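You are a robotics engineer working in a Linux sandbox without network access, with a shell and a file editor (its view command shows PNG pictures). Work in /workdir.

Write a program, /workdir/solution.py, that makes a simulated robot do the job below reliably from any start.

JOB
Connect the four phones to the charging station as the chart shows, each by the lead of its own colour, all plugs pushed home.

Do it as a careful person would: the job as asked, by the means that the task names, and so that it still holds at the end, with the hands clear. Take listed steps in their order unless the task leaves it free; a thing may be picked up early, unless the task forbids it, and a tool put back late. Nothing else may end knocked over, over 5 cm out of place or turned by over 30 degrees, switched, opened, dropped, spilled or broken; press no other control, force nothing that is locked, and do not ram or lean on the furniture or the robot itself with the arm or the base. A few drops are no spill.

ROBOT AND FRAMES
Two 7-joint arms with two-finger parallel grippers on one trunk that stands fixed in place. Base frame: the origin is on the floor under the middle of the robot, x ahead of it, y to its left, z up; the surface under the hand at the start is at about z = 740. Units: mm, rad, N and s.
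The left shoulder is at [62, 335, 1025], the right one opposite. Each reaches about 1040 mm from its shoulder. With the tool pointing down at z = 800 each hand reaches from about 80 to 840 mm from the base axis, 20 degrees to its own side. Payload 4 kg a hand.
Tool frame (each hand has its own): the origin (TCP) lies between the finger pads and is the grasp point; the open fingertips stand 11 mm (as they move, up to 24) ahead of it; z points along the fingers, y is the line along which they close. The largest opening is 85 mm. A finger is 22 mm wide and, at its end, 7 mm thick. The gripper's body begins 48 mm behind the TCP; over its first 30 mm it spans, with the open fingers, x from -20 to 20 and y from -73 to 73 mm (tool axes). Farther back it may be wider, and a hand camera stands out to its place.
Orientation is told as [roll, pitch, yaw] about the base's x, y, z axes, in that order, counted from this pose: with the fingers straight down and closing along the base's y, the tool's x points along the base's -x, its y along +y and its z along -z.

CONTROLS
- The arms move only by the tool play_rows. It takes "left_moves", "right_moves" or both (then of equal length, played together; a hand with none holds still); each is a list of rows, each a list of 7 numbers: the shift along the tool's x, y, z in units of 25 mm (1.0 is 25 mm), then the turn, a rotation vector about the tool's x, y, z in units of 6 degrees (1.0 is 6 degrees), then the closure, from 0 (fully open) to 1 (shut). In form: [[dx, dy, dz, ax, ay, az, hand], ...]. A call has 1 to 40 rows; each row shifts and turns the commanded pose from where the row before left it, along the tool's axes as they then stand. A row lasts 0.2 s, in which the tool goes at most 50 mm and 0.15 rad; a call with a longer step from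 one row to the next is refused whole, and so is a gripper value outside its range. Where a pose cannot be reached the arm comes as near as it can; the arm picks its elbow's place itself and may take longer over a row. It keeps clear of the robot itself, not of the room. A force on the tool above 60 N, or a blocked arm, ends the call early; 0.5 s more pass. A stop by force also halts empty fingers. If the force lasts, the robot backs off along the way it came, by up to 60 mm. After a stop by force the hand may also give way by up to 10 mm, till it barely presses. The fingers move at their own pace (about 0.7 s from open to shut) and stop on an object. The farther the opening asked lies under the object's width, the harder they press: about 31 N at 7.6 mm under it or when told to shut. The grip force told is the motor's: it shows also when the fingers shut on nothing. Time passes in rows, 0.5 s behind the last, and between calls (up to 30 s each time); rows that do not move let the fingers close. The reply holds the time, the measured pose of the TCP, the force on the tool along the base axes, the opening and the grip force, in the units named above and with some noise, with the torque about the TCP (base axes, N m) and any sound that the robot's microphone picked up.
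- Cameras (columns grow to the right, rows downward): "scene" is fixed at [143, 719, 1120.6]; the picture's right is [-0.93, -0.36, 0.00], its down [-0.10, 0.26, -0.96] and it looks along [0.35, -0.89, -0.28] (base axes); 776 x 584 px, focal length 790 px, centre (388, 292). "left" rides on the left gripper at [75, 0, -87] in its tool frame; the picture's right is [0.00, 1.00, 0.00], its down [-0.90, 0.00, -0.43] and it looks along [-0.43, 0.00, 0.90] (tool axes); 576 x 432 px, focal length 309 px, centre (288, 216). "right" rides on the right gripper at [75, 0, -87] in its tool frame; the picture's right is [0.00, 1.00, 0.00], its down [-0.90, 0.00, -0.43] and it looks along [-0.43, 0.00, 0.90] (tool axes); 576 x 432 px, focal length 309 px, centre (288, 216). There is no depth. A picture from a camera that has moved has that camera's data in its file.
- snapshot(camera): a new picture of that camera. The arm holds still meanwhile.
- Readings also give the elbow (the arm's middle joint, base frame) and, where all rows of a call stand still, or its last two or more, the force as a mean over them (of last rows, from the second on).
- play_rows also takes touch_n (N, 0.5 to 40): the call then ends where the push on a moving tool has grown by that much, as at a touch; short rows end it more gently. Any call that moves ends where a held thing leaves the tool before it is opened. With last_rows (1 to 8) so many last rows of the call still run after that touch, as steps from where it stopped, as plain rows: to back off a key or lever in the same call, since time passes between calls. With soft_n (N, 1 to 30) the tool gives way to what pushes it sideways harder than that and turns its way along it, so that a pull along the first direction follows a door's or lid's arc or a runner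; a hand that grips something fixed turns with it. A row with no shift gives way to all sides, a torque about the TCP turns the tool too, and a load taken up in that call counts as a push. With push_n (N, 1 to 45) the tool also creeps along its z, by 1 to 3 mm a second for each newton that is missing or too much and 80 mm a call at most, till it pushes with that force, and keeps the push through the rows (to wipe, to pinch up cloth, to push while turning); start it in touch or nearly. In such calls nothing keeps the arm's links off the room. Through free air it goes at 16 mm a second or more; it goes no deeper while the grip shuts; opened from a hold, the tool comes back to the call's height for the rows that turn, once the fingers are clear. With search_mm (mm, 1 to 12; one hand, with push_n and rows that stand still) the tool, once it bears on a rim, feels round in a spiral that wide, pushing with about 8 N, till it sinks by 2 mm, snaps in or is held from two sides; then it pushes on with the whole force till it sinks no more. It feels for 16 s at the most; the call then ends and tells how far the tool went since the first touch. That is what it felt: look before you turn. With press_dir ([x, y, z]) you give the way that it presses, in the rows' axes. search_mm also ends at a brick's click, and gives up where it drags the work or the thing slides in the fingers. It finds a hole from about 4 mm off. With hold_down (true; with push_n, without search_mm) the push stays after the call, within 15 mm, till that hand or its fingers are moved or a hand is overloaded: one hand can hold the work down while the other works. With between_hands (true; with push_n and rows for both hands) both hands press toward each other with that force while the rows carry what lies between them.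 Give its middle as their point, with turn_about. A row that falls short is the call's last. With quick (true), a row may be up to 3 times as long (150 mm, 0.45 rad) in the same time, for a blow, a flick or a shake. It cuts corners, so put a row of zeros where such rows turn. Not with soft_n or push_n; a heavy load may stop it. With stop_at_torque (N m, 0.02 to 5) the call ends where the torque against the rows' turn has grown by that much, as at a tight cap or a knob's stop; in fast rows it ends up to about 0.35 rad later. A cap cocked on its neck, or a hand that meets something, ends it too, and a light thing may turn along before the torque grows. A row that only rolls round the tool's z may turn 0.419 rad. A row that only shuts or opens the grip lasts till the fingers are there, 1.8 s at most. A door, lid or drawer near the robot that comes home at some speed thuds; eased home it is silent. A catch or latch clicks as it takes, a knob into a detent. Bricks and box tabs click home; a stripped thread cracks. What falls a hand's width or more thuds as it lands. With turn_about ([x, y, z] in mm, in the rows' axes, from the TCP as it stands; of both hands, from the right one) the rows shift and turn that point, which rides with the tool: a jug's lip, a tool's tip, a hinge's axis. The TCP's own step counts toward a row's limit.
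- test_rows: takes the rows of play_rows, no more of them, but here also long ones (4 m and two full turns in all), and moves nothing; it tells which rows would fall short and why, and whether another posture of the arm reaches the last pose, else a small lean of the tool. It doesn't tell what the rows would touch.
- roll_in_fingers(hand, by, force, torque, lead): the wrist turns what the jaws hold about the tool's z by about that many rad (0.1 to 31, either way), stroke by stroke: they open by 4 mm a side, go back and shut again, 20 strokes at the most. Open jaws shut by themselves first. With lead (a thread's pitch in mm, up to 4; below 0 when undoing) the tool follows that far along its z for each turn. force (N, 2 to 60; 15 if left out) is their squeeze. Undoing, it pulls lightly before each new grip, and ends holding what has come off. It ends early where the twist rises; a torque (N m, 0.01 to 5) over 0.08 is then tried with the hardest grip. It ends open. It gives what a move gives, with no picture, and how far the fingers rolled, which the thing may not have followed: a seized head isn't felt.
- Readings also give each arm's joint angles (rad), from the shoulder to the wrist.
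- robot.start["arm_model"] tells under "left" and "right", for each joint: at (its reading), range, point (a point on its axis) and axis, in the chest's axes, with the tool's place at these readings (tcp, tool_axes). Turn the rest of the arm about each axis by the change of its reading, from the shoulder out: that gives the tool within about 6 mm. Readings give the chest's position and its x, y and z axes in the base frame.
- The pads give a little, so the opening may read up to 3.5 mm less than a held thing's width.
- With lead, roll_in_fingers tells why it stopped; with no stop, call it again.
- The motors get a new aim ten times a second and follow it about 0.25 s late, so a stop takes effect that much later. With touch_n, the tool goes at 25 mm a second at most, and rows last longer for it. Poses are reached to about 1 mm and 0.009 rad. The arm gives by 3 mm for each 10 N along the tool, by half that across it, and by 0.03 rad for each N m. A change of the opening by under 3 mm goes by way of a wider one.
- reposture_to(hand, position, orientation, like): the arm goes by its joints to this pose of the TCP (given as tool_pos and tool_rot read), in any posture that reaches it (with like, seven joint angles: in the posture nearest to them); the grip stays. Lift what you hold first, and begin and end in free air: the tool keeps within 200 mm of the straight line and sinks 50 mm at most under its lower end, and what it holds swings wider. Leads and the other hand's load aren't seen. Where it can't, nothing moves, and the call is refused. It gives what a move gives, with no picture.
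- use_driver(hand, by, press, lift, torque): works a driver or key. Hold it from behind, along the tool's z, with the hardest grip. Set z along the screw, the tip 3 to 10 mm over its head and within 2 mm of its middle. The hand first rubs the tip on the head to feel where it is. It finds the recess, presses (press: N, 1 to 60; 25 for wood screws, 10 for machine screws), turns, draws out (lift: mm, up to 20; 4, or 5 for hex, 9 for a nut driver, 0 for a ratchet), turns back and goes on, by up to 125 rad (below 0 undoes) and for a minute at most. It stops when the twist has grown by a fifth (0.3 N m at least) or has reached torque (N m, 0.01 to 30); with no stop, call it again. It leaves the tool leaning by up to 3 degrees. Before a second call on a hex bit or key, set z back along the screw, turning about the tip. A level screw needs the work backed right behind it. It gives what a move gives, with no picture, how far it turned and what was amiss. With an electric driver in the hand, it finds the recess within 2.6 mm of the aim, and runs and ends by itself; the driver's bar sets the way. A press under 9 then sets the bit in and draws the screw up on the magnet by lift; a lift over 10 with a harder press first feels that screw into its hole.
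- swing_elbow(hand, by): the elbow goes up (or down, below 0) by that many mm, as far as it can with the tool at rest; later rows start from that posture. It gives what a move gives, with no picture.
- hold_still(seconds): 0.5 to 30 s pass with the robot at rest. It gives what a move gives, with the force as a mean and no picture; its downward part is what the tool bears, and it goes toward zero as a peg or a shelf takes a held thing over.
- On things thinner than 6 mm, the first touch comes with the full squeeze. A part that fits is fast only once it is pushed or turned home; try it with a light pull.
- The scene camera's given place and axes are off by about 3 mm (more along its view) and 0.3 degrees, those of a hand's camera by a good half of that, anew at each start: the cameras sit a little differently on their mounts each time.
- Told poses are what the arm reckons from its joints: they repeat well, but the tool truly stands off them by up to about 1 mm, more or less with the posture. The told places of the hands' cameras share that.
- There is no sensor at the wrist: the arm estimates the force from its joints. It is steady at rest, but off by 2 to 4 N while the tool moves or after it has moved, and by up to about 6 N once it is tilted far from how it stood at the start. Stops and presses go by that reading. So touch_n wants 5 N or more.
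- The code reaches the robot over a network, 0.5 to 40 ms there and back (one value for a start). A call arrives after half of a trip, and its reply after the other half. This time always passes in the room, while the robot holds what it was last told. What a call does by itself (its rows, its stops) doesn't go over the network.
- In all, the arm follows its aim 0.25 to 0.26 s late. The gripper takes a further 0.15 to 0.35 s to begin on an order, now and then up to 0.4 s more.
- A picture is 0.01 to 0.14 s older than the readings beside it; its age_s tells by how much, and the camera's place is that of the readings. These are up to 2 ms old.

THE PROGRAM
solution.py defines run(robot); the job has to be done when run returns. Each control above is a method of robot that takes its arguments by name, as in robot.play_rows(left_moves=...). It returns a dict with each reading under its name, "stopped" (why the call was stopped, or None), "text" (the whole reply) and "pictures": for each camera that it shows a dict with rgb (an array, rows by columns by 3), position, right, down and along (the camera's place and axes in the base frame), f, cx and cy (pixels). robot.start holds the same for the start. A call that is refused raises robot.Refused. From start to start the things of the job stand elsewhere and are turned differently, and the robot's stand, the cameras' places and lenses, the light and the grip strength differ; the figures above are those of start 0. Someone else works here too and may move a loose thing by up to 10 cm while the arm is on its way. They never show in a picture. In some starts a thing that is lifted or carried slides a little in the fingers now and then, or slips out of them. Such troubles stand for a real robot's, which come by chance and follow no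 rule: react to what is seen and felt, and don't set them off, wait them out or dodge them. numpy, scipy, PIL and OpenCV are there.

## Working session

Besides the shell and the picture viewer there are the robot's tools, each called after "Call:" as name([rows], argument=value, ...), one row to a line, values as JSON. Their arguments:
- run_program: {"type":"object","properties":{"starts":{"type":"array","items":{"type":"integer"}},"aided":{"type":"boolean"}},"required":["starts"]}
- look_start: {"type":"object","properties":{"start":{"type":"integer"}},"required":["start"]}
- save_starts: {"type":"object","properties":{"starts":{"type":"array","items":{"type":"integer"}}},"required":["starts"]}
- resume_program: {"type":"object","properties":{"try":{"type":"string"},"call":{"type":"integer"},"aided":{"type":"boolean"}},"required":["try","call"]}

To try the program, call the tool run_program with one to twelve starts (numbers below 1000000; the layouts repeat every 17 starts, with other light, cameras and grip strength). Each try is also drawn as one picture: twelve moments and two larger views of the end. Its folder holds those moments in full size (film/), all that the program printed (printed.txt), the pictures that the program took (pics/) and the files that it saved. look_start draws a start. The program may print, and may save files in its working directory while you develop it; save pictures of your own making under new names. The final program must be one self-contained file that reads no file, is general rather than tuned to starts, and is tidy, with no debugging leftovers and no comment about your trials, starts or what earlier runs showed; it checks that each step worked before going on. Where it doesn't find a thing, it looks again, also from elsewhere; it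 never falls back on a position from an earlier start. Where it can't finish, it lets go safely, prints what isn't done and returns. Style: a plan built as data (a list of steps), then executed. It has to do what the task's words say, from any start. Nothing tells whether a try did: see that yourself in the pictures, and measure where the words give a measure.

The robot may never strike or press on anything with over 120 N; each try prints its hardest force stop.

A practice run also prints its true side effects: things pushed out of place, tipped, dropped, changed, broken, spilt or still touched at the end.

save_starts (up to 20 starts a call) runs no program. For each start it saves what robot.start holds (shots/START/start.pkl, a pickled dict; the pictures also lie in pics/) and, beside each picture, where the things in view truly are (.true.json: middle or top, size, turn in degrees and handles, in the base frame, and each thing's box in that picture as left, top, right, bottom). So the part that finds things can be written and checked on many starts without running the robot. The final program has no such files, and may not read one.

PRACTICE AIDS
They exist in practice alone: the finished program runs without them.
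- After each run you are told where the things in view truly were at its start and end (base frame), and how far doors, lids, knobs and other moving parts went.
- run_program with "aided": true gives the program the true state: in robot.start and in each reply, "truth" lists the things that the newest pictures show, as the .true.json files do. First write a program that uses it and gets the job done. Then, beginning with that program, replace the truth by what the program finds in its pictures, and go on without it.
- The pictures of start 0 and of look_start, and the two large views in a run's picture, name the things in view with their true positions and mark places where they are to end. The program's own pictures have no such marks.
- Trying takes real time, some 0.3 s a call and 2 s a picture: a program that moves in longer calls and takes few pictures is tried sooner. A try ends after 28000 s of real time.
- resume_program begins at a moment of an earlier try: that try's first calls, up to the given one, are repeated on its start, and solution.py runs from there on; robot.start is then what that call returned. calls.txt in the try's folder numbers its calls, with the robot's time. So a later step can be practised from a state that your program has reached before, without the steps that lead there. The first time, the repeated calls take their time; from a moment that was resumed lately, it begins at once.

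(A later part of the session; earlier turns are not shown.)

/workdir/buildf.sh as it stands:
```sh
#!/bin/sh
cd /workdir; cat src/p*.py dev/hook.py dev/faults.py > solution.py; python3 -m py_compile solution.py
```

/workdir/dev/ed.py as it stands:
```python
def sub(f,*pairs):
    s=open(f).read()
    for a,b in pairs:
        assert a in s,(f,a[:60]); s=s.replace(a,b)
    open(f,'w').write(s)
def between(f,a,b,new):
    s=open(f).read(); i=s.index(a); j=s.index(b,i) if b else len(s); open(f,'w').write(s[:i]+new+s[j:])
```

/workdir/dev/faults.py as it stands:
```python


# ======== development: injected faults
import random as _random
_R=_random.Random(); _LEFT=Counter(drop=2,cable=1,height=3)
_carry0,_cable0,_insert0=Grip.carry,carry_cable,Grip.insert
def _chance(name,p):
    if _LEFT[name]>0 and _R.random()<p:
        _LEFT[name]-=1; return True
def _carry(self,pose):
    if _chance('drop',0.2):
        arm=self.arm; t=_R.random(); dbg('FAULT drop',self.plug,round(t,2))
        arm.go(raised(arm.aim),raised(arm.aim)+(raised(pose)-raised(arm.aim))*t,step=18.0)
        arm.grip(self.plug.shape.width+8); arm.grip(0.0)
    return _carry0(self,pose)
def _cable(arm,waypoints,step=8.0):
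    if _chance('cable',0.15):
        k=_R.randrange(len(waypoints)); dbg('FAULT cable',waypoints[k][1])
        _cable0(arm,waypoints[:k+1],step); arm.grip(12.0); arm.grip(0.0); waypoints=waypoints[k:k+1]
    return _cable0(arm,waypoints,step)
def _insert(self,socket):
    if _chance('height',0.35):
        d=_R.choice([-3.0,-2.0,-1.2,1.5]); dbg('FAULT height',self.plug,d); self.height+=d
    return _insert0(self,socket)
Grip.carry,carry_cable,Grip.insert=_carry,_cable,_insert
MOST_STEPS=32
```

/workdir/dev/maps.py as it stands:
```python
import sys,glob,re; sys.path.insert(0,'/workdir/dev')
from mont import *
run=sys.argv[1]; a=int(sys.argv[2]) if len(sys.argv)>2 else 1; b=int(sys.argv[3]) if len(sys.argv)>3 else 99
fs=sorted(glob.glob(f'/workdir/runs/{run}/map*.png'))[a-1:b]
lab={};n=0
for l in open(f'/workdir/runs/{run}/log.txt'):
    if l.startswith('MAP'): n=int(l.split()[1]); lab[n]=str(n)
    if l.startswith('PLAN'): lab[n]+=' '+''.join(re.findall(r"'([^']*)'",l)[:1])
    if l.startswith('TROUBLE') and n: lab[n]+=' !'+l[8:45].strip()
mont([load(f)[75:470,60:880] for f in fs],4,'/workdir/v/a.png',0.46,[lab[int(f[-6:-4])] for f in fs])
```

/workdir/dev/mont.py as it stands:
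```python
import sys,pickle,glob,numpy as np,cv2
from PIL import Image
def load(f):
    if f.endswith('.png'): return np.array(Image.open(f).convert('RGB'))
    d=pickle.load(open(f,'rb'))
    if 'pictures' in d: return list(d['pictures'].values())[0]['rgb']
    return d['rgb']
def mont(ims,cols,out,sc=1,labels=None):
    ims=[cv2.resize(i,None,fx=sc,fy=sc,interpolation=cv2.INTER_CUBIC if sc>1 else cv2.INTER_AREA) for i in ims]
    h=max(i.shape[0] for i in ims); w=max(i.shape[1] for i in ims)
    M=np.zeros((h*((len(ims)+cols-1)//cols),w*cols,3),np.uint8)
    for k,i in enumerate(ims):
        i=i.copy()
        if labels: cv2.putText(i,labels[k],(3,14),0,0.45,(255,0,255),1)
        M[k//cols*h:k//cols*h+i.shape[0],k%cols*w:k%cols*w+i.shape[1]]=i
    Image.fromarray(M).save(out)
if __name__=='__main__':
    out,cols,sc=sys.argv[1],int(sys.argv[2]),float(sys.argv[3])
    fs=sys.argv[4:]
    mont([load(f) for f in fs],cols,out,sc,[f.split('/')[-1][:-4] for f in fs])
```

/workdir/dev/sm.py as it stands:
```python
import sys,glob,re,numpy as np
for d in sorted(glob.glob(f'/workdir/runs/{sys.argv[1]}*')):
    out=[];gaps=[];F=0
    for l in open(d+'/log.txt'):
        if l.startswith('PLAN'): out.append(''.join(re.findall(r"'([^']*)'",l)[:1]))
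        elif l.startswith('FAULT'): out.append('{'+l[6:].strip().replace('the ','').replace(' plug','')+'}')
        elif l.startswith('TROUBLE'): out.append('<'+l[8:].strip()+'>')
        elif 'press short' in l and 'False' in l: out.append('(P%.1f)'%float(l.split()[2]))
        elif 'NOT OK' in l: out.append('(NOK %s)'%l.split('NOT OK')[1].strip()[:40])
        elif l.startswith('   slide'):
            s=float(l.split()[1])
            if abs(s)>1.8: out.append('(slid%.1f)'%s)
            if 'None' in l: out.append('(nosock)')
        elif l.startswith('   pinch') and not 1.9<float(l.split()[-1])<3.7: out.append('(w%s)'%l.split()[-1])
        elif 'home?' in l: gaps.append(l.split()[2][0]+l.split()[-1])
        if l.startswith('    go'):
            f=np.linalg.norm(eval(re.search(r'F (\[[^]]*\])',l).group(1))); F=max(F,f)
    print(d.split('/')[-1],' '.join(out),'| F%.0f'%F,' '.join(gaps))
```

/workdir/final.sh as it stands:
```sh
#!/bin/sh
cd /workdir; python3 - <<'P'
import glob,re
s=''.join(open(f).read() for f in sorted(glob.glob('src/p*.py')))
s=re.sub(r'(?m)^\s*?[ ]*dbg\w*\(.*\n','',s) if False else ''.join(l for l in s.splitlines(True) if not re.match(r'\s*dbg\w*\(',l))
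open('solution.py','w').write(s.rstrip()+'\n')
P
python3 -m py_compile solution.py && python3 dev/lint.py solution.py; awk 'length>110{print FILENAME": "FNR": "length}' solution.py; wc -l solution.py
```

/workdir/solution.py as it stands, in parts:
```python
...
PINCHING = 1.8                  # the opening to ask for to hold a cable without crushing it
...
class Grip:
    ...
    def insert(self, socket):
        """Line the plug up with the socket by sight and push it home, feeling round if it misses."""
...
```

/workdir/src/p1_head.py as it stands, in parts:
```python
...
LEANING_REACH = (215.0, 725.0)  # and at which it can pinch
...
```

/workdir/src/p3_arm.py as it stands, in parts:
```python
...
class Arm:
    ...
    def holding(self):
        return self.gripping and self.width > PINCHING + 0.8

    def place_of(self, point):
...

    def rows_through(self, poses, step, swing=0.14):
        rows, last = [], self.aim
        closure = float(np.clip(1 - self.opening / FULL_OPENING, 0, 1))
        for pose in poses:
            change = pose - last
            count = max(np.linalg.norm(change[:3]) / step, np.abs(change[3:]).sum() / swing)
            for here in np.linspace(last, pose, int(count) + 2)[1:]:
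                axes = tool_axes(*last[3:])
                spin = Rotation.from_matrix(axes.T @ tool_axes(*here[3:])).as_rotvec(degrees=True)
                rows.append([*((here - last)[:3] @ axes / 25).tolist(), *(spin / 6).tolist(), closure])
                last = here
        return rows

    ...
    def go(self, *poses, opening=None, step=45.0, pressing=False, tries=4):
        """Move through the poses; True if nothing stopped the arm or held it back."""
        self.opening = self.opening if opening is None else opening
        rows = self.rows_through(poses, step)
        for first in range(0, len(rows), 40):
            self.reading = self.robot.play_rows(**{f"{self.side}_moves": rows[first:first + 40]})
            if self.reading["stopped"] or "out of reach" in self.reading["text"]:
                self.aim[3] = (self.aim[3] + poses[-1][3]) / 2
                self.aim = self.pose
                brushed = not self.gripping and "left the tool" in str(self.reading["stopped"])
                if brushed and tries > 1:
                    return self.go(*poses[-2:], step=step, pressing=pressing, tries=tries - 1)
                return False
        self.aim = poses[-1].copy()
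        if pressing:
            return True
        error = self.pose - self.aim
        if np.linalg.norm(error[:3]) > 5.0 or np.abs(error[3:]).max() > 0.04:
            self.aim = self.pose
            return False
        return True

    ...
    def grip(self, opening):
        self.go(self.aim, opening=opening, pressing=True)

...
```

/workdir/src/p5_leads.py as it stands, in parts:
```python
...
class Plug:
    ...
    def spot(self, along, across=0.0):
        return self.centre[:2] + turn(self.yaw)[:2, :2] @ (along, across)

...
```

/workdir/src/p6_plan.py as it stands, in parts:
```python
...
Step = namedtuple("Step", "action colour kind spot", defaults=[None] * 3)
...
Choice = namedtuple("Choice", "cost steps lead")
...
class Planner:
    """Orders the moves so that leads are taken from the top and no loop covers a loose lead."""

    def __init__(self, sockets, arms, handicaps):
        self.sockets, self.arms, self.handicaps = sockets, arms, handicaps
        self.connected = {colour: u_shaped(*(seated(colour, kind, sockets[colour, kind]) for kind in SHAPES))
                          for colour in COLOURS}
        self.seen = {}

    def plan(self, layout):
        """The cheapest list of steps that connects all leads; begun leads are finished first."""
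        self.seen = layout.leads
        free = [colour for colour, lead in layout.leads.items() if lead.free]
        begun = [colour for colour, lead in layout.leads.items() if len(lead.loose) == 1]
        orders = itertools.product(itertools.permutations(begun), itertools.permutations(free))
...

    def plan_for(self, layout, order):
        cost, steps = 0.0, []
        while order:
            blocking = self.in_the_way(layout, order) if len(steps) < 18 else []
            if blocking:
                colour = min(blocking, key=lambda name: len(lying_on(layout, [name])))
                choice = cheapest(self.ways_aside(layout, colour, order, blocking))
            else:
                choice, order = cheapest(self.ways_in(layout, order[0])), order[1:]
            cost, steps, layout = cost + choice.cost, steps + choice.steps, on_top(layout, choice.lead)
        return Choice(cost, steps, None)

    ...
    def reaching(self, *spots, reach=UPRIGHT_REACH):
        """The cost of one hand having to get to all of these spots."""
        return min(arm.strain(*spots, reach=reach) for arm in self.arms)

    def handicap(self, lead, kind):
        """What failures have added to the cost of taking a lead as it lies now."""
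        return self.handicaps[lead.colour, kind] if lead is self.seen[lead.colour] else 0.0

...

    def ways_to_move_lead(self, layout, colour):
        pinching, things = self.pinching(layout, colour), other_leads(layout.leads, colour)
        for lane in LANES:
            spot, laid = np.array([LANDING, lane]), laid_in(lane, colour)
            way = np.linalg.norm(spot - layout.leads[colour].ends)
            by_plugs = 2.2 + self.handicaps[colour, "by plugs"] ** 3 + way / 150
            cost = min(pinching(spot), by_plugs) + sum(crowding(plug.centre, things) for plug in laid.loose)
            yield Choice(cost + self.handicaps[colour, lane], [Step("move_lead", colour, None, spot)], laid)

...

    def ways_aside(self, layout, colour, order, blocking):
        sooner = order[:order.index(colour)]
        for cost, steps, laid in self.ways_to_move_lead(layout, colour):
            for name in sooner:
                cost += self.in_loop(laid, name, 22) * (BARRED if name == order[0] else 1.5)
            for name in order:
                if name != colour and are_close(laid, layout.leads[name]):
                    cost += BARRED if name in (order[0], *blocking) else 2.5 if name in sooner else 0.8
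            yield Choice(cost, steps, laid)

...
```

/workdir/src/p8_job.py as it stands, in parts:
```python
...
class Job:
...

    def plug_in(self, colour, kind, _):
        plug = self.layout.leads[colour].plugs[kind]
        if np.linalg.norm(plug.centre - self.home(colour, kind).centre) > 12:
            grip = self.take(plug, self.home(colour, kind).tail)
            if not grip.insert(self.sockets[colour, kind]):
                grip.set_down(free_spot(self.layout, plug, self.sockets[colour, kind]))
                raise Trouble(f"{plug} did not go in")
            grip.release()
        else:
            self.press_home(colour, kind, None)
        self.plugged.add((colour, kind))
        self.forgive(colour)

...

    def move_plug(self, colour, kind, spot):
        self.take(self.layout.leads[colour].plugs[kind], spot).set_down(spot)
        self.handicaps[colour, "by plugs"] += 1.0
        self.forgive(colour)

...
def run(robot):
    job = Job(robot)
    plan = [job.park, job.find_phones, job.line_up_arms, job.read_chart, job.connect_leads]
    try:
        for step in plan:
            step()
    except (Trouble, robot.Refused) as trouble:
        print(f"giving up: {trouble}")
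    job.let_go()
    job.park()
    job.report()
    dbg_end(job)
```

```bash
cd /workdir && python3 dev/sm.py 026; for d in runs/026_*; do grep -h -A3 "^   pinch" $d/log.txt | sed 's/.* w \([0-9.]*\) g \([0-9.]*\).*/\1:\2/; s/^   pinch.* \([0-9.]*\)$/P\1/' | grep -v '^--' | tr '\n' ' '; echo; done; grep -B8 "TROUBLE" runs/026_start41/log.txt | cut -c1-170; grep -h -B1 -A1 read_chart runs/026_*/log.txt | grep " go " | sed 's/.*go \(.\).* q /\1 /' | paste - -
```

```text
026_start35 hop-sr@-193 LEAD-y@278 hop-wg@281 LEAD-g@256 hop-wr@-17 LEAD-r@-250 LEAD-b@-118 LEAD-r@36 in-sb in-wb LEAD-g@-206 (NOK stopped in row 1 (right hand): the held ) in-wr in-sr LEAD-y@-74 in-sy in-wy in-wg in-sg  | F21 s-0.8 s-0.4 w0.2 w0.2 w0.6 w0.6 s-0.6 s-0.4
026_start37 LEAD-r@278 LEAD-b@-118 in-sg in-wg in-sr in-wr LEAD-b@278 LEAD-y@-96 in-sy in-wy LEAD-b@-206 in-wb in-sb  | F21 s-0.8 s-0.8 w0.2 w0.2 w0.0 w0.2 s-0.6 s-0.6
026_start39 LEAD-b@-250 LEAD-g@278 LEAD-r@-52 in-wr in-sr in-sg in-wg LEAD-b@278 LEAD-y@-96 in-sy in-wy LEAD-b@-206 in-wb in-sb  | F22 s-0.8 s-0.4 w0.6 w0.2 w0.4 w0.4 s-0.6 s-0.6
026_start41 hop-wg@243 LEAD-g@278 LEAD-y@-250 LEAD-b@-206 in-wr in-sr in-sg in-wg LEAD-b@278 (w1.9) <the fingers missed the blue cable> hop-sb@-237 LEAD-b@278 LEAD-y@-96 in-sy in-wy LEAD-b@-228 in-wb in-sb  | F22 s-0.8 s-0.4 w0.4 w0.2 w0.4 w0.4 s-0.8 s-0.8
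026_start43 LEAD-g@278 LEAD-y@-250 LEAD-b@-206 in-wr in-sr in-sg in-wg LEAD-b@278 LEAD-y@-96 in-sy in-wy LEAD-b@-228 in-wb in-sb  | F20 s-1.2 s-0.8 w0.4 w0.0 w0.2 w0.2 s-1.0 s-0.8
026_start47 LEAD-g@278 LEAD-b@-250 in-wr in-sr in-sg in-wg in-sy in-wy in-wb lift-sb@-159 in-sb  | F24 s-0.6 s-0.6 w0.4 w0.4 w0.2 w0.4 s-0.8 s-0.6
P3.2 3.2:8.5 3.2:8.4 3.2:8.2 P3.2 3.2:4.8 3.2:3.9 3.2:4.2 P3.2 3.2:6.6 3.2:6.9 3.2:6.5 P3.2 3.2:8.9 3.2:8.7 3.2:9.1 P3.2 3.2:4.9 3.2:5.0 3.2:4.9 P3.2 3.2:5.5 3.2:5.2 3.2:5.2 P3.2 2.8:4.8 2.8:5.4 2.8:5.6 
P3.2 3.2:8.0 3.2:7.6 3.2:7.4 P3.2 3.2:5.1 3.2:5.5 3.2:5.0 P3.2 3.2:6.3 3.2:5.9 3.2:5.5 P2.8 2.8:7.2 2.8:7.6 2.8:6.5 P2.8 2.8:8.1 2.8:8.4 2.8:8.2 
P3.1 3.1:5.8 3.1:6.4 3.1:5.7 P3.1 3.1:6.1 3.1:7.1 3.1:6.5 P3.1 3.1:5.9 3.1:5.7 3.1:5.5 P3.1 3.1:6.2 3.1:6.0 3.1:5.6 P3.1 3.1:6.3 3.1:6.8 3.1:6.0 P3.1 3.1:3.0 3.1:3.1 3.1:3.5 
P3.2 3.2:6.1 3.2:6.0 3.2:6.2 P3.2 3.2:4.4 3.2:4.7 3.2:4.5 P3.2 3.2:3.1 3.2:3.2 3.2:3.0 P1.9 11.9:0.0 TROUBLE the fingers missed the blue cable 12.4:0.2 P3.2 3.2:3.3 3.2:3.1 3.2:3.0 P3.2 3.2:5.1 3.2:5.7 3.2:4.9 P3.5 3.2:5.3 3.2:5.9 3.2:5.8 
P3.1 3.1:4.5 3.1:4.3 3.1:3.8 P3.1 3.1:5.5 3.1:5.2 3.1:5.6 P3.1 3.1:6.0 3.1:5.9 3.1:6.3 P3.1 3.1:5.1 3.1:5.9 3.1:5.4 P3.1 3.1:3.8 3.1:3.8 3.1:3.6 P3.1 3.1:4.2 3.1:4.1 3.1:4.5 
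P3.2 3.2:7.0 3.2:7.7 3.2:7.0 P3.2 3.2:6.9 3.2:6.9 3.2:7.0 P3.2 3.2:6.6 3.2:7.3 14.5:0.0 
    go l t=448.8 [-212.46 -115.5   100.      1.16    0.      0.  ] err [-0.01 -0.48  0.1   0.13 -0.7   0.2 ] F [2.2, -0.5, 0.3] w 85.3 g 0.0  q [ 0.5  0.8 -0.7  1.5  0.6 
  LOOK v082_l_look_down
    go l t=450.2 [-241.65 -184.59   54.      1.16    0.     -0.  ] err [-0.03 -0.54  0.2   0.13 -0.2   0.  ] F [-0.3, 1.6, 1.1] w 11.9 g 0.0  q [ 0.7  1.  -0.7  1.4  0.7 
    go l t=451.5 [-241.65 -184.59   36.      1.16    0.     -0.  ] err [-0.12  0.26 -0.5   0.13 -0.2   0.  ] F [-0.2, 0.1, 3.1] w 11.9 g 0.1  q [ 0.7  1.  -0.7  1.4  0.7 
    go l t=452.8 [-241.65 -184.59   24.      1.16    0.     -0.  ] err [-0.22  0.66  0.3   0.13 -0.2   0.  ] F [-0.7, -1.4, 3.4] w 11.9 g 0.1  q [ 0.7  1.  -0.7  1.4  0.7
    go l t=454.1 [-241.65 -184.59   24.      1.16    0.     -0.  ] err [ 0.48  0.16  0.2   0.13 -0.2   0.  ] F [0.3, -1.1, 2.1] w 1.9 g 25.8  q [ 0.7  1.  -0.7  1.4  0.7 
   pinch [-242.46 -184.24] -0.8888747235725613 1.9
    go l t=455.2 [-241.65 -184.59   24.      1.16    0.     -0.  ] err [ 0.38  0.06  0.4   0.13 -0.2   0.  ] F [0.2, -0.9, 2.7] w 11.9 g 0.0  q [ 0.7  1.  -0.7  1.4  0.7 
TROUBLE the fingers missed the blue cable
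l [ 0.4  0.5 -0.9  1.8  1.5  1.2  1.2] 	l [-0.3  1.  -1.3  1.6  0.6  1.6  2.1] 
l [ 0.6  0.6 -0.9  1.8  1.4  1.3  1.1] 	l [-0.2  0.9 -1.3  1.7  0.5  1.4  2. ] 
l [ 0.4  0.5 -0.9  1.8  1.5  1.2  1.2] 	r [ 0.2  1.1 -1.   1.   0.6  1.7  2.2] 
r [ 0.4  0.6 -0.9  1.7  1.5  1.2  1.3] 	r [-0.2  1.1 -1.2  1.3  0.6  1.7  2.2] 
r [ 0.5  0.6 -0.9  1.8  1.5  1.2  1.2] 	l [ 0.1  1.1 -1.2  1.   0.7  1.7  2.1] 
r [ 0.4  0.6 -0.9  1.7  1.5  1.2  1.3] 	l [ 0.2  1.1 -1.   0.8  0.7  1.8  2.3] 
```

```bash
cd /workdir && grep -B7 -A4 "NOT OK" runs/026_start35/log.txt | sed 's/ q \[[^]]*\]//' | cut -c1-260; grep -E "^(MAP|PLAN)|cost" runs/026_start47/log.txt | tail -9 | cut -c1-200; python3 dev/maps.py 026_start35 9 14
```

```text
   cost 12.153463781173144 [('green', 'yellow', np.int64(30))]
PLAN ['LEAD-g@-206', 'in-wr', 'in-sr', 'LEAD-y@-74', 'in-sy', 'in-wy', 'in-wg', 'in-sg']
    go r t=569.9 [-221.13  162.73  100.     -1.2     0.      0.  ] err [-0.55 -0.26 -0.1   0.23  0.    0.  ] F [0.9, -0.5, -0.3] w 85.2 g 0.1  
  LOOK v094_r_look_down
    go r t=571.3 [-247.92  232.78   54.     -1.2     0.      0.  ] err [-0.46  0.46  0.4   0.33 -0.2   0.1 ] F [-0.1, -0.5, 0.4] w 12.4 g 0.0  
    go r t=572.6 [-247.92  232.78   36.     -1.2     0.      0.  ] err [ 0.04 -0.24 -0.5   0.33 -0.2   0.1 ] F [0.4, -1.4, 2.1] w 12.4 g 0.0  
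    go r t=573.9 [-247.92  232.78   24.     -1.2     0.      0.  ] err [ 0.04 -0.24  0.4   0.33 -0.    0.1 ] F [-0.2, -1.5, 4.6] w 12.4 g 0.2  
    go r t=576.3 [-247.92  232.78   24.     -1.2     0.      0.  ] err [ 0.94 -0.34  0.2   0.33  0.2  -0.3 ] F [-0.3, -2.1, 1.6] w 3.2 g 5.1  NOT OK stopped in row 1 (right hand): the held thing left the tool; the commanded pose is now the measured one[]
   pinch [-248.15  232.69] 0.24708244361828102 3.2
    go r t=585.7 [-135.48  251.18  308.69   -1.2     0.1     0.12] err [-0.44  0.43  1.21  0.33  0.24  0.06] F [-0.4, -2.1, 0.6] w 3.2 g 5.5  
    go r t=595.8 [ -80.   -206.    254.     -1.57    0.      0.  ] err [0.25 1.65 0.5  0.39 0.2  0.4 ] F [0.9, 0.2, 1.3] w 3.2 g 5.2  
    go r t=606.0 [-225.   -206.     30.     -1.57    0.      0.  ] err [0.45 1.47 0.2  0.29 0.2  0.4 ] F [-0.3, -0.2, 0.7] w 3.2 g 5.2  
MAP 10 sb [ -76 -284    3] -36
   cost 5.30011633239129 []
PLAN ['lift-sb@-159', 'in-sb']
MAP 11 sb [ -86 -160    3] 0
   cost 1.2578992594371037 []
PLAN ['in-sb']
MAP 12 
   cost 0.0 []
PLAN []
```

View /workdir/v/a.png

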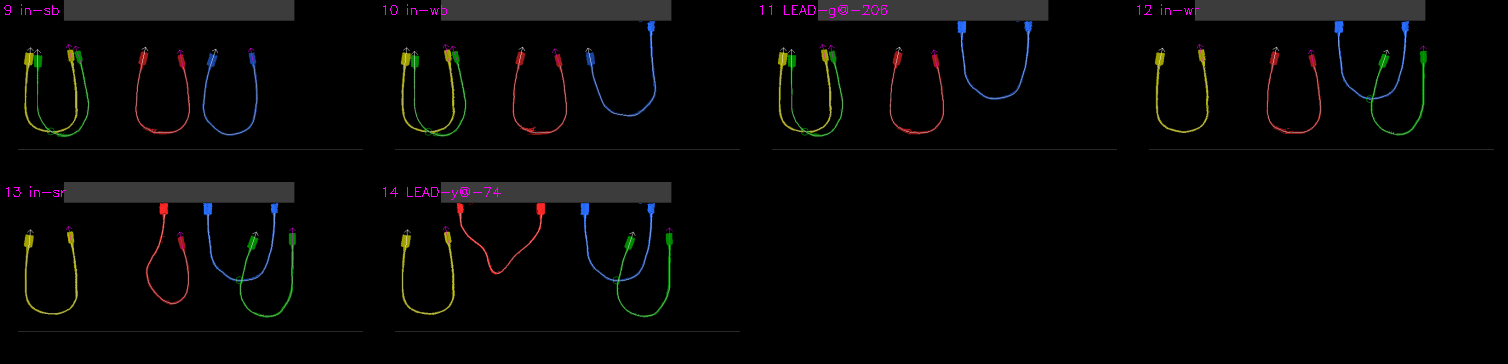

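```bash
cd /workdir && python3 - <<'E'
import sys; sys.path.insert(0,'dev')
from ed import *
sub('src/p3_arm.py',("""        return self.gripping and self.width > PINCHING + 0.8
""","""        squeezing = self.reading[f"{self.side}_finger_force"] > 2.0
        return self.gripping and self.width > PINCHING + (-0.8 if squeezing else 0.8)
"""))
sub('src/p8_job.py',("""    except (Trouble, robot.Refused) as trouble:
        print(f"giving up: {trouble}")
""","""    except Exception as trouble:    # whatever it is, the hands still have to let go and stand clear
        print(f"giving up: {trouble}")
"""))
sub('dev/faults.py',("arm.grip(12.0); arm.grip(0.0)","arm.grip(12.0); arm.grip(PINCHING)"))
E
./final.sh; awk 'length>110{print FNR": "$0}' solution.py; grep -n "by plugs" solution.py
```

```text
undefined set()
unused {'run'}
solution.py: 1053: 112
solution.py: 1130: 111
solution.py: 1451: 112
1594 solution.py
1053:         return 1 + cost + self.handicap(layout.leads[plug.colour], plug.kind) + self.reaching(plug.centre, goal)
1130:                 yield Choice(cost, [Step("lift_end", colour, kind, spot), Step("plug_in", colour, kind)], done)
1451:             down = (arm.leaning_to if reach == LEANING_REACH else fingertips_at)(spot, 0, yaw - 0.08 * arm.sign)
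1067:            by_plugs = 2.2 + self.handicaps[colour, "by plugs"] ** 3 + way / 150
1077:                yield Choice(cost + self.handicaps[plug.colour, "by plugs"] ** 3,
1506:        self.handicaps[colour, "by plugs"] += 1.0
1522:        self.handicaps[colour, "by plugs"] = 0.0
```

```bash
cd /workdir && python3 - <<'E'
import sys; sys.path.insert(0,'dev')
from ed import *
sub('src/p3_arm.py',("""        squeezing = self.reading[f"{self.side}_finger_force"] > 2.0
        return self.gripping and self.width > PINCHING + (-0.8 if squeezing else 0.8)
""","""        \"\"\"Whether something keeps the fingers from shutting as far as they were told.\"\"\"
        squeezing = self.width > 1.0 and self.reading[f"{self.side}_finger_force"] > 2.0
        return self.gripping and (squeezing or self.width > PINCHING + 0.8)
"""),
("""    def rows_through(self, poses, step, swing=0.14):
""","""    def rows_through(self, poses, step, swing=0.14):
        \"\"\"The rows that lead through the poses, none longer than step or turning more than swing.\"\"\"
"""),
('''        """Move through the poses; True if nothing stopped the arm or held it back."""
''','''        """Move through the poses; True if nothing stopped the arm or held it back.

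        A call also ends where open fingers brush past a cable; the move is then taken up again.
        """
'''))
sub('src/p6_plan.py',
("""        return 1 + cost + self.handicap(layout.leads[plug.colour], plug.kind) + self.reaching(plug.centre, goal)
""","""        cost += self.handicap(layout.leads[plug.colour], plug.kind)
        return 1 + cost + self.reaching(plug.centre, goal)
"""),
("""                yield Choice(cost, [Step("lift_end", colour, kind, spot), Step("plug_in", colour, kind)], done)
""","""                steps = [Step("lift_end", colour, kind, spot), Step("plug_in", colour, kind)]
                yield Choice(cost, steps, done)
"""),
('''    """Orders the moves so that leads are taken from the top and no loop covers a loose lead."""
''','''    """Orders the moves so that leads are taken from the top and no loop covers a loose lead.

    The handicaps keep it from repeating itself. For each colour they add to the cost of taking a
    plug (by its kind) or the cable (None), of using a lane (by its place) and of moves "by plugs".
    """
'''),
("""    def plan_for(self, layout, order):
""","""    def plan_for(self, layout, order):
        \"\"\"The steps that connect the leads in this order, laying aside what is in the way.\"\"\"
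"""),
("""    def ways_to_move_lead(self, layout, colour):
""","""    def ways_to_move_lead(self, layout, colour):
        \"\"\"Ways to lay a lead in a lane; one that can't be pinched is first brought near by a plug.\"\"\"
"""),
("""    def ways_aside(self, layout, colour, order, blocking):
""","""    def ways_aside(self, layout, colour, order, blocking):
        \"\"\"Ways to lay a lead clear of those that are connected before it.\"\"\"
"""))
sub('src/p8_job.py',
("""            down = (arm.leaning_to if reach == LEANING_REACH else fingertips_at)(spot, 0, yaw - 0.08 * arm.sign)
""","""            stance = arm.leaning_to if reach == LEANING_REACH else fingertips_at
            down = stance(spot, 0, yaw - 0.08 * arm.sign)
"""),
("""    def plug_in(self, colour, kind, _):
""","""    def plug_in(self, colour, kind, _):
        \"\"\"Take a plug to its socket and push it in; if it won't go in, lay it down for another try.\"\"\"
"""),
("""    def move_plug(self, colour, kind, spot):
""","""    def move_plug(self, colour, kind, spot):
        \"\"\"Lift one plug over what lies next to it and set it down at a spot.\"\"\"
"""))
E
./final.sh; ./buildf.sh
```

```text
undefined set()
unused {'run'}
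1611 solution.py
```

Call:
run_program(starts=[34,42,46,48,49,50], aided=true)

```text
start 34: the program ran to its end; ended at 897 s after 597 calls; force stops 0; side effects: none; picture: runs/027_start34/film.png
truly, at the start (base frame, mm): red lead middle [375.0, -122.0, 742.0]; wide red plug middle [491.0, -90.0, 744.0], turned -99.0 degrees; slim red plug middle [473.0, -188.0, 743.0], turned -99.0 degrees; green lead middle [466.0, 214.0, 742.0]; wide green plug middle [584.0, 196.0, 744.0], turned -123.0 degrees; slim green plug middle [529.0, 113.0, 743.0], turned -124.0 degrees; yellow lead middle [360.0, -202.0, 743.0]; wide yellow plug middle [459.0, -136.0, 744.0], turned -81.0 degrees; slim yellow plug middle [474.0, -235.0, 743.0], turned -81.0 degrees; blue lead middle [409.0, 49.0, 742.0]; wide blue plug middle [528.0, 50.0, 744.0], turned -114.0 degrees; slim blue plug middle [486.0, -41.0, 743.0], turned -114.0 degrees; return label middle [568.0, -455.0, 815.0], turned -90.0 degrees; slim charger middle [420.0, -405.0, 748.0], turned 0.0 degrees; red cased phone middle [646.0, 143.0, 771.0], turned -90.0 degrees; green cased phone middle [646.0, 63.0, 771.0], turned -90.0 degrees
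truly, at the end (base frame, mm): red lead middle [486.0, 50.0, 761.0]; wide red plug middle [566.0, -33.0, 774.0], turned -90.0 degrees; slim red plug middle [567.0, 142.0, 770.0], turned -87.0 degrees; green lead middle [482.0, -8.0, 758.0]; wide green plug middle [566.0, -96.0, 775.0], turned -95.0 degrees; slim green plug middle [567.0, 63.0, 771.0], turned -90.0 degrees; yellow lead middle [469.0, -97.0, 755.0]; wide yellow plug middle [567.0, -1.0, 774.0], turned -90.0 degrees; slim yellow plug middle [568.0, -193.0, 771.0], turned -90.0 degrees; blue lead middle [464.0, -202.0, 756.0]; wide blue plug middle [567.0, -129.0, 774.0], turned -90.0 degrees; slim blue plug middle [568.0, -273.0, 771.0], turned -90.0 degrees; return label middle [568.0, -455.0, 815.0], turned -90.0 degrees; foam-packed phone middle [420.0, -495.0, 748.0], turned 0.0 degrees; label feeder middle [616.0, -455.0, 777.0], turned -90.0 degrees; slim charger middle [420.0, -405.0, 748.0], turned 0.0 degrees
truly, parts that move: teal mailer left inner wall turns from 90 (shut) to 0 (open) degrees: -0 at the start, -0 to -0 on the way, -0 at the end
chart: red to port 2, green to port 4, yellow to port 1, blue to port 5
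the slim red plug slipped out of the fingers; looking again
the wide green plug slipped out of the fingers; looking again
a cable slipped out of the fingers; looking again
done: all plugs are home
END 8 maps 18

start 42: the program ran to its end; ended at 800 s after 533 calls; force stops 0; side effects: none; picture: runs/027_start42/film.png
truly, at the start (base frame, mm): red lead middle [380.0, -78.0, 742.0]; wide red plug middle [461.0, 10.0, 744.0], turned -68.0 degrees; slim red plug middle [499.0, -82.0, 743.0], turned -68.0 degrees; green lead middle [292.0, 223.0, 742.0]; wide green plug middle [395.0, 281.0, 744.0], turned -85.0 degrees; slim green plug middle [403.0, 182.0, 743.0], turned -86.0 degrees; yellow lead middle [393.0, -229.0, 742.0]; wide yellow plug middle [490.0, -172.0, 744.0], turned -79.0 degrees; slim yellow plug middle [509.0, -270.0, 743.0], turned -79.0 degrees; blue lead middle [344.0, 177.0, 743.0]; wide blue plug middle [462.0, 165.0, 744.0], turned -121.0 degrees; slim blue plug middle [411.0, 79.0, 743.0], turned -121.0 degrees; red cased phone middle [596.0, 243.0, 771.0], turned -90.0 degrees; green cased phone middle [596.0, 163.0, 771.0], turned -90.0 degrees; blue cased phone middle [596.0, -173.0, 771.0], turned -90.0 degrees; return label middle [518.0, -355.0, 815.0], turned -90.0 degrees
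truly, at the end (base frame, mm): red lead middle [427.0, 156.0, 771.0]; wide red plug middle [517.0, 67.0, 774.0], turned -90.0 degrees; slim red plug middle [517.0, 243.0, 771.0], turned -90.0 degrees; green lead middle [433.0, 88.0, 758.0]; wide green plug middle [517.0, 3.0, 774.0], turned -90.0 degrees; slim green plug middle [517.0, 164.0, 771.0], turned -90.0 degrees; yellow lead middle [419.0, 10.0, 756.0]; wide yellow plug middle [517.0, 99.0, 774.0], turned -90.0 degrees; slim yellow plug middle [517.0, -92.0, 771.0], turned -90.0 degrees; blue lead middle [414.0, -101.0, 754.0]; wide blue plug middle [517.0, -29.0, 774.0], turned -90.0 degrees; slim blue plug middle [517.0, -172.0, 771.0], turned -90.0 degrees; return label middle [518.0, -355.0, 815.0], turned -90.0 degrees; label feeder middle [566.0, -355.0, 777.0], turned -90.0 degrees; teal mailer left inner wall middle [397.0, -500.0, 741.0], turned to -0.0 degrees (shut 90.0, open 0.0); teal mailer left wall top middle [397.0, -531.0, 741.0], turned to -0.0 degrees (shut 90.0, open 0.0)
truly, parts that move: teal mailer left inner wall turns from 90 (shut) to 0 (open) degrees: -0 at the start, -0 to -0 on the way, -0 at the end; teal mailer left lid wing turns from 90 (shut) to 0 (open) degrees: 0 at the start, 0 to 0 on the way, 0 at the end; teal mailer left wall top turns from 90 (shut) to 0 (open) degrees: -0 at the start, -0 to -0 on the way, -0 at the end
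chart: red to port 2, green to port 4, yellow to port 1, blue to port 5
the slim blue plug slipped out of the fingers; looking again
the slim blue plug slipped out of the fingers; looking again
done: all plugs are home
END 8 maps 16

start 46: the program ran to its end; ended at 869 s after 571 calls; force stops 0; side effects: none; picture: runs/027_start46/film.png
truly, at the start (base frame, mm): red lead middle [329.0, -155.0, 742.0]; wide red plug middle [445.0, -131.0, 744.0], turned -103.0 degrees; slim red plug middle [422.0, -228.0, 743.0], turned -103.0 degrees; green lead middle [333.0, 13.0, 742.0]; wide green plug middle [439.0, 67.0, 744.0], turned -88.0 degrees; slim green plug middle [443.0, -33.0, 743.0], turned -88.0 degrees; yellow lead middle [367.0, -368.0, 742.0]; wide yellow plug middle [475.0, -320.0, 744.0], turned -91.0 degrees; slim yellow plug middle [474.0, -420.0, 743.0], turned -91.0 degrees; blue lead middle [381.0, -31.0, 743.0]; wide blue plug middle [488.0, 22.0, 744.0], turned -88.0 degrees; slim blue plug middle [490.0, -77.0, 743.0], turned -88.0 degrees; return label middle [518.0, -505.0, 815.0], turned -90.0 degrees; green cased phone middle [596.0, 13.0, 771.0], turned -90.0 degrees; red cased phone middle [596.0, 93.0, 771.0], turned -90.0 degrees; slim charger middle [370.0, -455.0, 748.0], turned 0.0 degrees
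truly, at the end (base frame, mm): red lead middle [416.0, 3.0, 758.0]; wide red plug middle [517.0, -83.0, 774.0], turned 90.0 degrees; slim red plug middle [517.0, 93.0, 771.0], turned 90.0 degrees; green lead middle [434.0, -60.0, 758.0]; wide green plug middle [517.0, -147.0, 774.0], turned -90.0 degrees; yellow lead middle [418.0, -146.0, 757.0]; wide yellow plug middle [517.0, -51.0, 774.0], turned -90.0 degrees; slim yellow plug middle [518.0, -243.0, 771.0], turned -90.0 degrees; blue lead middle [414.0, -251.0, 754.0]; wide blue plug middle [517.0, -179.0, 774.0], turned -90.0 degrees; slim blue plug middle [518.0, -323.0, 771.0], turned -90.0 degrees; return label middle [518.0, -505.0, 815.0], turned -90.0 degrees; label feeder middle [566.0, -505.0, 777.0], turned -90.0 degrees; slim charger middle [370.0, -455.0, 748.0], turned 0.0 degrees; foam-packed phone middle [370.0, -545.0, 748.0], turned 0.0 degrees; blue cased phone middle [596.0, -323.0, 771.0], turned -90.0 degrees
truly, parts that move: teal mailer left inner wall turns from 90 (shut) to 0 (open) degrees: -0 at the start, -0 to -0 on the way, -0 at the end
chart: red to port 2, green to port 4, yellow to port 1, blue to port 5
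the slim green plug slipped out of the fingers; looking again
the slim blue plug slipped out of the fingers; looking again
done: all plugs are home
END 8 maps 17

start 48: the program ran to its end; ended at 1017 s after 652 calls; force stops 0; side effects: none; picture: runs/027_start48/film.png
truly, at the start (base frame, mm): red lead middle [338.0, -117.0, 743.0]; wide red plug middle [398.0, -9.0, 745.0], turned -55.0 degrees; slim red plug middle [455.0, -103.0, 743.0], turned -55.0 degrees; green lead middle [276.0, 168.0, 742.0]; wide green plug middle [393.0, 190.0, 744.0], turned -104.0 degrees; slim green plug middle [368.0, 93.0, 743.0], turned -104.0 degrees; yellow lead middle [331.0, -338.0, 742.0]; wide yellow plug middle [405.0, -249.0, 744.0], turned -62.0 degrees; slim yellow plug middle [453.0, -337.0, 743.0], turned -62.0 degrees; blue lead middle [343.0, -2.0, 742.0]; wide blue plug middle [445.0, 60.0, 744.0], turned -83.0 degrees; slim blue plug middle [456.0, -40.0, 743.0], turned -83.0 degrees; return label middle [518.0, -455.0, 815.0], turned -90.0 degrees; blue cased phone middle [596.0, -273.0, 771.0], turned -90.0 degrees; red cased phone middle [596.0, 143.0, 771.0], turned -90.0 degrees; yellow cased phone middle [596.0, -193.0, 771.0], turned -90.0 degrees
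truly, at the end (base frame, mm): red lead middle [427.0, 56.0, 771.0]; wide red plug middle [517.0, -33.0, 774.0], turned -90.0 degrees; slim red plug middle [517.0, 143.0, 771.0], turned -90.0 degrees; green lead middle [425.0, -13.0, 768.0]; wide green plug middle [517.0, -97.0, 774.0], turned -90.0 degrees; slim green plug middle [517.0, 63.0, 771.0], turned -90.0 degrees; yellow lead middle [418.0, -93.0, 756.0]; wide yellow plug middle [517.0, -1.0, 774.0], turned -90.0 degrees; slim yellow plug middle [518.0, -193.0, 771.0], turned -90.0 degrees; blue lead middle [414.0, -202.0, 754.0]; wide blue plug middle [517.0, -129.0, 774.0], turned -90.0 degrees; slim blue plug middle [518.0, -273.0, 771.0], turned -90.0 degrees; return label middle [518.0, -455.0, 815.0], turned -90.0 degrees; label feeder middle [566.0, -455.0, 777.0], turned -90.0 degrees; foam-packed phone middle [370.0, -495.0, 748.0], turned 0.0 degrees; slim charger middle [370.0, -405.0, 748.0], turned 0.0 degrees
chart: red to port 2, green to port 4, yellow to port 1, blue to port 5
the slim yellow plug slipped out of the fingers; looking again
a cable slipped out of the fingers; looking again
the slim green plug slipped out of the fingers; looking again
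done: all plugs are home
END 8 maps 20

start 49: the program ran to its end; ended at 841 s after 528 calls; force stops 0; side effects: none; picture: runs/027_start49/film.png
truly, at the start (base frame, mm): red lead middle [235.0, -69.0, 743.0]; wide red plug middle [330.0, 21.0, 745.0], turned -71.0 degrees; slim red plug middle [348.0, -111.0, 744.0], turned -79.0 degrees; green lead middle [299.0, 227.0, 742.0]; wide green plug middle [417.0, 217.0, 744.0], turned -120.0 degrees; slim green plug middle [368.0, 131.0, 743.0], turned -120.0 degrees; yellow lead middle [325.0, -125.0, 742.0]; wide yellow plug middle [441.0, -148.0, 744.0], turned -126.0 degrees; slim yellow plug middle [382.0, -229.0, 743.0], turned -126.0 degrees; blue lead middle [304.0, 22.0, 742.0]; wide blue plug middle [417.0, 55.0, 744.0], turned -97.0 degrees; slim blue plug middle [403.0, -46.0, 743.0], turned -98.0 degrees; return label middle [468.0, -455.0, 815.0], turned -90.0 degrees; label feeder middle [516.0, -455.0, 777.0], turned -90.0 degrees; blue cased phone middle [546.0, -273.0, 771.0], turned -90.0 degrees; red cased phone middle [546.0, 143.0, 771.0], turned -90.0 degrees
truly, at the end (base frame, mm): red lead middle [374.0, 49.0, 778.0]; wide red plug middle [466.0, -33.0, 774.0], turned -90.0 degrees; slim red plug middle [467.0, 143.0, 771.0], turned -90.0 degrees; green lead middle [383.0, -10.0, 759.0]; wide green plug middle [467.0, -97.0, 774.0], turned -90.0 degrees; slim green plug middle [467.0, 63.0, 771.0], turned -90.0 degrees; yellow lead middle [368.0, -97.0, 755.0]; wide yellow plug middle [467.0, -1.0, 774.0], turned -90.0 degrees; slim yellow plug middle [467.0, -193.0, 771.0], turned -90.0 degrees; blue lead middle [364.0, -200.0, 755.0]; wide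 blue plug middle [467.0, -129.0, 774.0], turned -90.0 degrees; slim blue plug middle [467.0, -273.0, 771.0], turned -90.0 degrees; return label middle [468.0, -455.0, 815.0], turned -90.0 degrees; label feeder middle [516.0, -455.0, 777.0], turned -90.0 degrees; foam-packed phone middle [320.0, -495.0, 748.0], turned 0.0 degrees; slim charger middle [320.0, -405.0, 748.0], turned 0.0 degrees
chart: red to port 2, green to port 4, yellow to port 1, blue to port 5
a cable slipped out of the fingers; looking again
done: all plugs are home
END 8 maps 16

start 50: the program ran to its end; ended at 928 s after 619 calls; force stops 0; side effects: none; picture: runs/027_start50/film.png
truly, at the start (base frame, mm): red lead middle [369.0, 30.0, 743.0]; wide red plug middle [488.0, 47.0, 744.0], turned -107.0 degrees; slim red plug middle [457.0, -49.0, 743.0], turned -106.0 degrees; green lead middle [388.0, 201.0, 742.0]; wide green plug middle [494.0, 254.0, 744.0], turned -88.0 degrees; slim green plug middle [497.0, 154.0, 743.0], turned -88.0 degrees; yellow lead middle [267.0, -189.0, 741.0]; wide yellow plug middle [351.0, -105.0, 744.0], turned -70.0 degrees; slim yellow plug middle [385.0, -199.0, 743.0], turned -70.0 degrees; blue lead middle [331.0, 47.0, 742.0]; wide blue plug middle [436.0, 105.0, 744.0], turned -87.0 degrees; slim blue plug middle [440.0, 5.0, 743.0], turned -87.0 degrees; red cased phone middle [596.0, 193.0, 771.0], turned -90.0 degrees; green cased phone middle [596.0, 113.0, 771.0], turned -90.0 degrees; return label middle [518.0, -405.0, 815.0], turned -90.0 degrees; blue cased phone middle [596.0, -223.0, 771.0], turned -90.0 degrees
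truly, at the end (base frame, mm): red lead middle [441.0, 94.0, 756.0]; slim red plug middle [517.0, 193.0, 770.0], turned -89.0 degrees; yellow lead middle [418.0, -47.0, 757.0]; slim yellow plug middle [518.0, -143.0, 771.0], turned -90.0 degrees; blue lead middle [414.0, -149.0, 755.0]; slim blue plug middle [518.0, -223.0, 771.0], turned -90.0 degrees; return label middle [518.0, -405.0, 815.0], turned -90.0 degrees; label feeder middle [566.0, -405.0, 777.0], turned -90.0 degrees; foam-packed phone middle [370.0, -445.0, 748.0], turned 0.0 degrees; teal mailer left inner wall middle [397.0, -550.0, 741.0], turned to -0.0 degrees (shut 90.0, open 0.0); teal mailer left wall top middle [397.0, -581.0, 741.0], turned to -0.0 degrees (shut 90.0, open 0.0); slim charger middle [370.0, -355.0, 748.0], turned 0.0 degrees; teal mailer left back ear middle [474.0, -626.0, 741.0], turned to 0.0 degrees (shut 90.0, open 0.0); teal mailer left outer wall middle [397.0, -614.0, 741.0], turned to -0.0 degrees (shut 90.0, open 0.0); teal mailer left lid wing middle [553.0, -634.0, 741.0], turned to 0.0 degrees (shut 90.0, open 0.0); teal mailer left front ear middle [320.0, -626.0, 741.0], turned to -0.0 degrees (shut 90.0, open 0.0)
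truly, parts that move: teal mailer left inner wall turns from 90 (shut) to 0 (open) degrees: -0 at the start, -0 to -0 on the way, -0 at the end; teal mailer left wall top turns from 90 (shut) to 0 (open) degrees: -0 at the start, -0 to -0 on the way, -0 at the end; teal mailer left back ear turns from 90 (shut) to 0 (open) degrees: 0 at the start, 0 to 0 on the way, 0 at the end; teal mailer left outer wall turns from 90 (shut) to 0 (open) degrees: -0 at the start, -0 to -0 on the way, -0 at the end; teal mailer left lid wing turns from 90 (shut) to 0 (open) degrees: 0 at the start, 0 to 0 on the way, 0 at the end; teal mailer left front ear turns from 90 (shut) to 0 (open) degrees: -0 at the start, -0 to -0 on the way, -0 at the end
chart: red to port 2, green to port 4, yellow to port 1, blue to port 5
a cable slipped out of the fingers; looking again
the slim green plug slipped out of the fingers; looking again
the wide red plug slipped out of the fingers; looking again
done: all plugs are home
END 8 maps 19
```

```bash
cd /workdir && python3 dev/sm.py 027 | sed 's/ out of the fingers//g'; python3 - <<'E'
import sys,glob,pickle; sys.path.insert(0,'dev')
from mont import *
import numpy as np,cv2
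def z(im): return cv2.resize(im[0:144,192:384],(384,288),interpolation=cv2.INTER_CUBIC)
fs=sorted(glob.glob('runs/027_start34/v*check*'))
mont([z(load(f)) for f in fs[-8:]],4,'v/a.png',0.9,[f[-22:-16] for f in fs[-8:]])
d=pickle.load(open(fs[-4],'rb')); print({k:v for k,v in d['truth'].items() if 'plug' in k})
d=pickle.load(open(fs[-1],'rb')); print({k:v for k,v in d['truth'].items() if 'plug' in k})
E
```

```text
027_start34 LEAD-g@278 LEAD-y@-250 LEAD-b@-206 in-wr in-sr {height slim red -3.0} {drop slim red 0.98} <the slim red plug slipped> in-sr {height slim red -2.0} (P6.1) in-sg {height slim green 1.5} in-wg {drop wide green 0.37} <the wide green plug slipped> lift-wg@239 in-wg (P1.9) LEAD-b@278 {cable 230} <a cable slipped> LEAD-y@-96 in-sy in-wy LEAD-b@-228 in-wb in-sb  | F26 s-1.0 s-0.8 w0.0 w1.0 w0.0 w0.0 s-0.6 s-0.4
027_start42 LEAD-r@-118 LEAD-b@-250 in-sg {height slim green 1.5} (slid2.4) in-wg in-wr in-sr LEAD-b@278 LEAD-y@-96 in-sy in-wy {height wide yellow -2.0} LEAD-b@-206 {cable 175} in-wb in-sb {drop slim blue 0.69} <the slim blue plug slipped> in-sb {drop slim blue 0.22} <the slim blue plug slipped> in-sb {height slim blue 1.5}  | F22 s-0.8 s-0.6 w0.2 w0.0 w0.2 w0.2 s-0.8 s-0.6
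027_start46 LEAD-r@-118 {cable 140} hop-sr@-167 LEAD-b@278 in-sg {drop slim green 0.04} <the slim green plug slipped> LEAD-g@146 in-sg in-wg in-wr {height wide red -1.2} (slid-2.2) in-sr {height slim red -3.0} (slid-2.2) (P7.3) (slid-2.0) LEAD-y@-96 in-sy {height slim yellow -3.0} (slid-3.6) (P6.2) (slid-3.4) in-wy LEAD-b@-206 in-wb in-sb {drop slim blue 0.6} <the slim blue plug slipped> in-sb (slid1.8)  | F29 s-0.6 s-0.4 w0.4 w0.4 w0.6 w0.6 s-1.0 s-0.6
027_start48 LEAD-r@-74 LEAD-b@146 LEAD-r@278 hop-wy@-79 in-sy {drop slim yellow 0.05} <the slim yellow plug slipped> LEAD-y@14 LEAD-b@-118 in-sb in-wb in-wy in-sy LEAD-r@-206 {cable 175} <a cable slipped> in-sg {drop slim green 0.54} <the slim green plug slipped> LEAD-g@234 in-sg in-wg {height wide green -2.0} LEAD-r@256 in-sr in-wr  | F22 s-1.0 s-0.8 w0.4 w0.2 w0.2 w0.4 s-0.8 s-0.6
027_start49 hop-sr@-109 LEAD-r@-250 LEAD-b@212 in-sy in-wy {height wide yellow -1.2} LEAD-b@-118 {cable 285.0} <a cable slipped> in-sg in-wg {height wide green -1.2} LEAD-b@278 LEAD-r@-118 in-wr {height wide red 1.5} in-sr LEAD-b@-206 in-wb in-sb  | F23 s-0.8 s-0.6 w0.2 w-0.2 w0.4 w0.4 s-0.6 s-0.8
027_start50 LEAD-r@-96 LEAD-b@-250 {cable 285.0} <a cable slipped> hop-sb@-89 LEAD-b@-250 in-sg {drop slim green 0.82} <the slim green plug slipped> LEAD-g@278 in-wr {drop wide red 0.69} <the wide red plug slipped> LEAD-r@-8 in-wr {height wide red 1.5} in-sr {height slim red 1.5} in-sg in-wg LEAD-b@278 in-sy {height slim yellow -2.0} in-wy LEAD-b@-206 (w1.9) in-wb in-sb  | F18 s-0.8 s-0.6 w0.6 w0.4 w0.2 w0.4 s-0.8 s-0.6
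{'wide red plug': ([-8.2, 31.3, 34.0], 0.0, 90, 30.0, 38.0), 'slim red plug': ([-8.0, 206.3, 30.0], 3.0, 91, 27.0, 34.0), 'wide green plug': ([-7.9, -31.7, 35.0], -5.0, 87, 30.0, 40.0), 'slim green plug': ([-7.6, 127.3, 31.0], 0.0, 90, 27.0, 34.0), 'wide yellow plug': ([-7.4, 63.3, 34.0], 0.0, 90, 30.0, 38.0), 'slim yellow plug': ([-5.5, -128.7, 31.0], 0.0, 91, 27.0, 34.0), 'wide blue plug': ([-6.8, -64.7, 34.0], 0.0, 90, 30.0, 38.0), 'slim blue plug': ([-5.2, -208.7, 31.0], 0.0, 90, 27.0, 34.0)}
{'wide red plug': ([-9.3, 32.0, 34.0], 0.0, 90, 30.0, 38.0), 'slim red plug': ([-7.8, 207.0, 30.0], 3.0, 91, 27.0, 34.0), 'wide green plug': ([-9.5, -31.0, 35.0], -5.0, 87, 30.0, 40.0), 'slim green plug': ([-8.0, 128.0, 31.0], 0.0, 90, 27.0, 34.0), 'wide yellow plug': ([-8.2, 64.0, 34.0], 0.0, 90, 30.0, 38.0), 'slim yellow plug': ([-7.8, -128.0, 31.0], 0.0, 91, 27.0, 34.0), 'wide blue plug': ([-8.6, -64.0, 34.0], 0.0, 90, 30.0, 38.0), 'slim blue plug': ([-8.1, -208.0, 31.0], 0.0, 90, 27.0, 34.0)}
```

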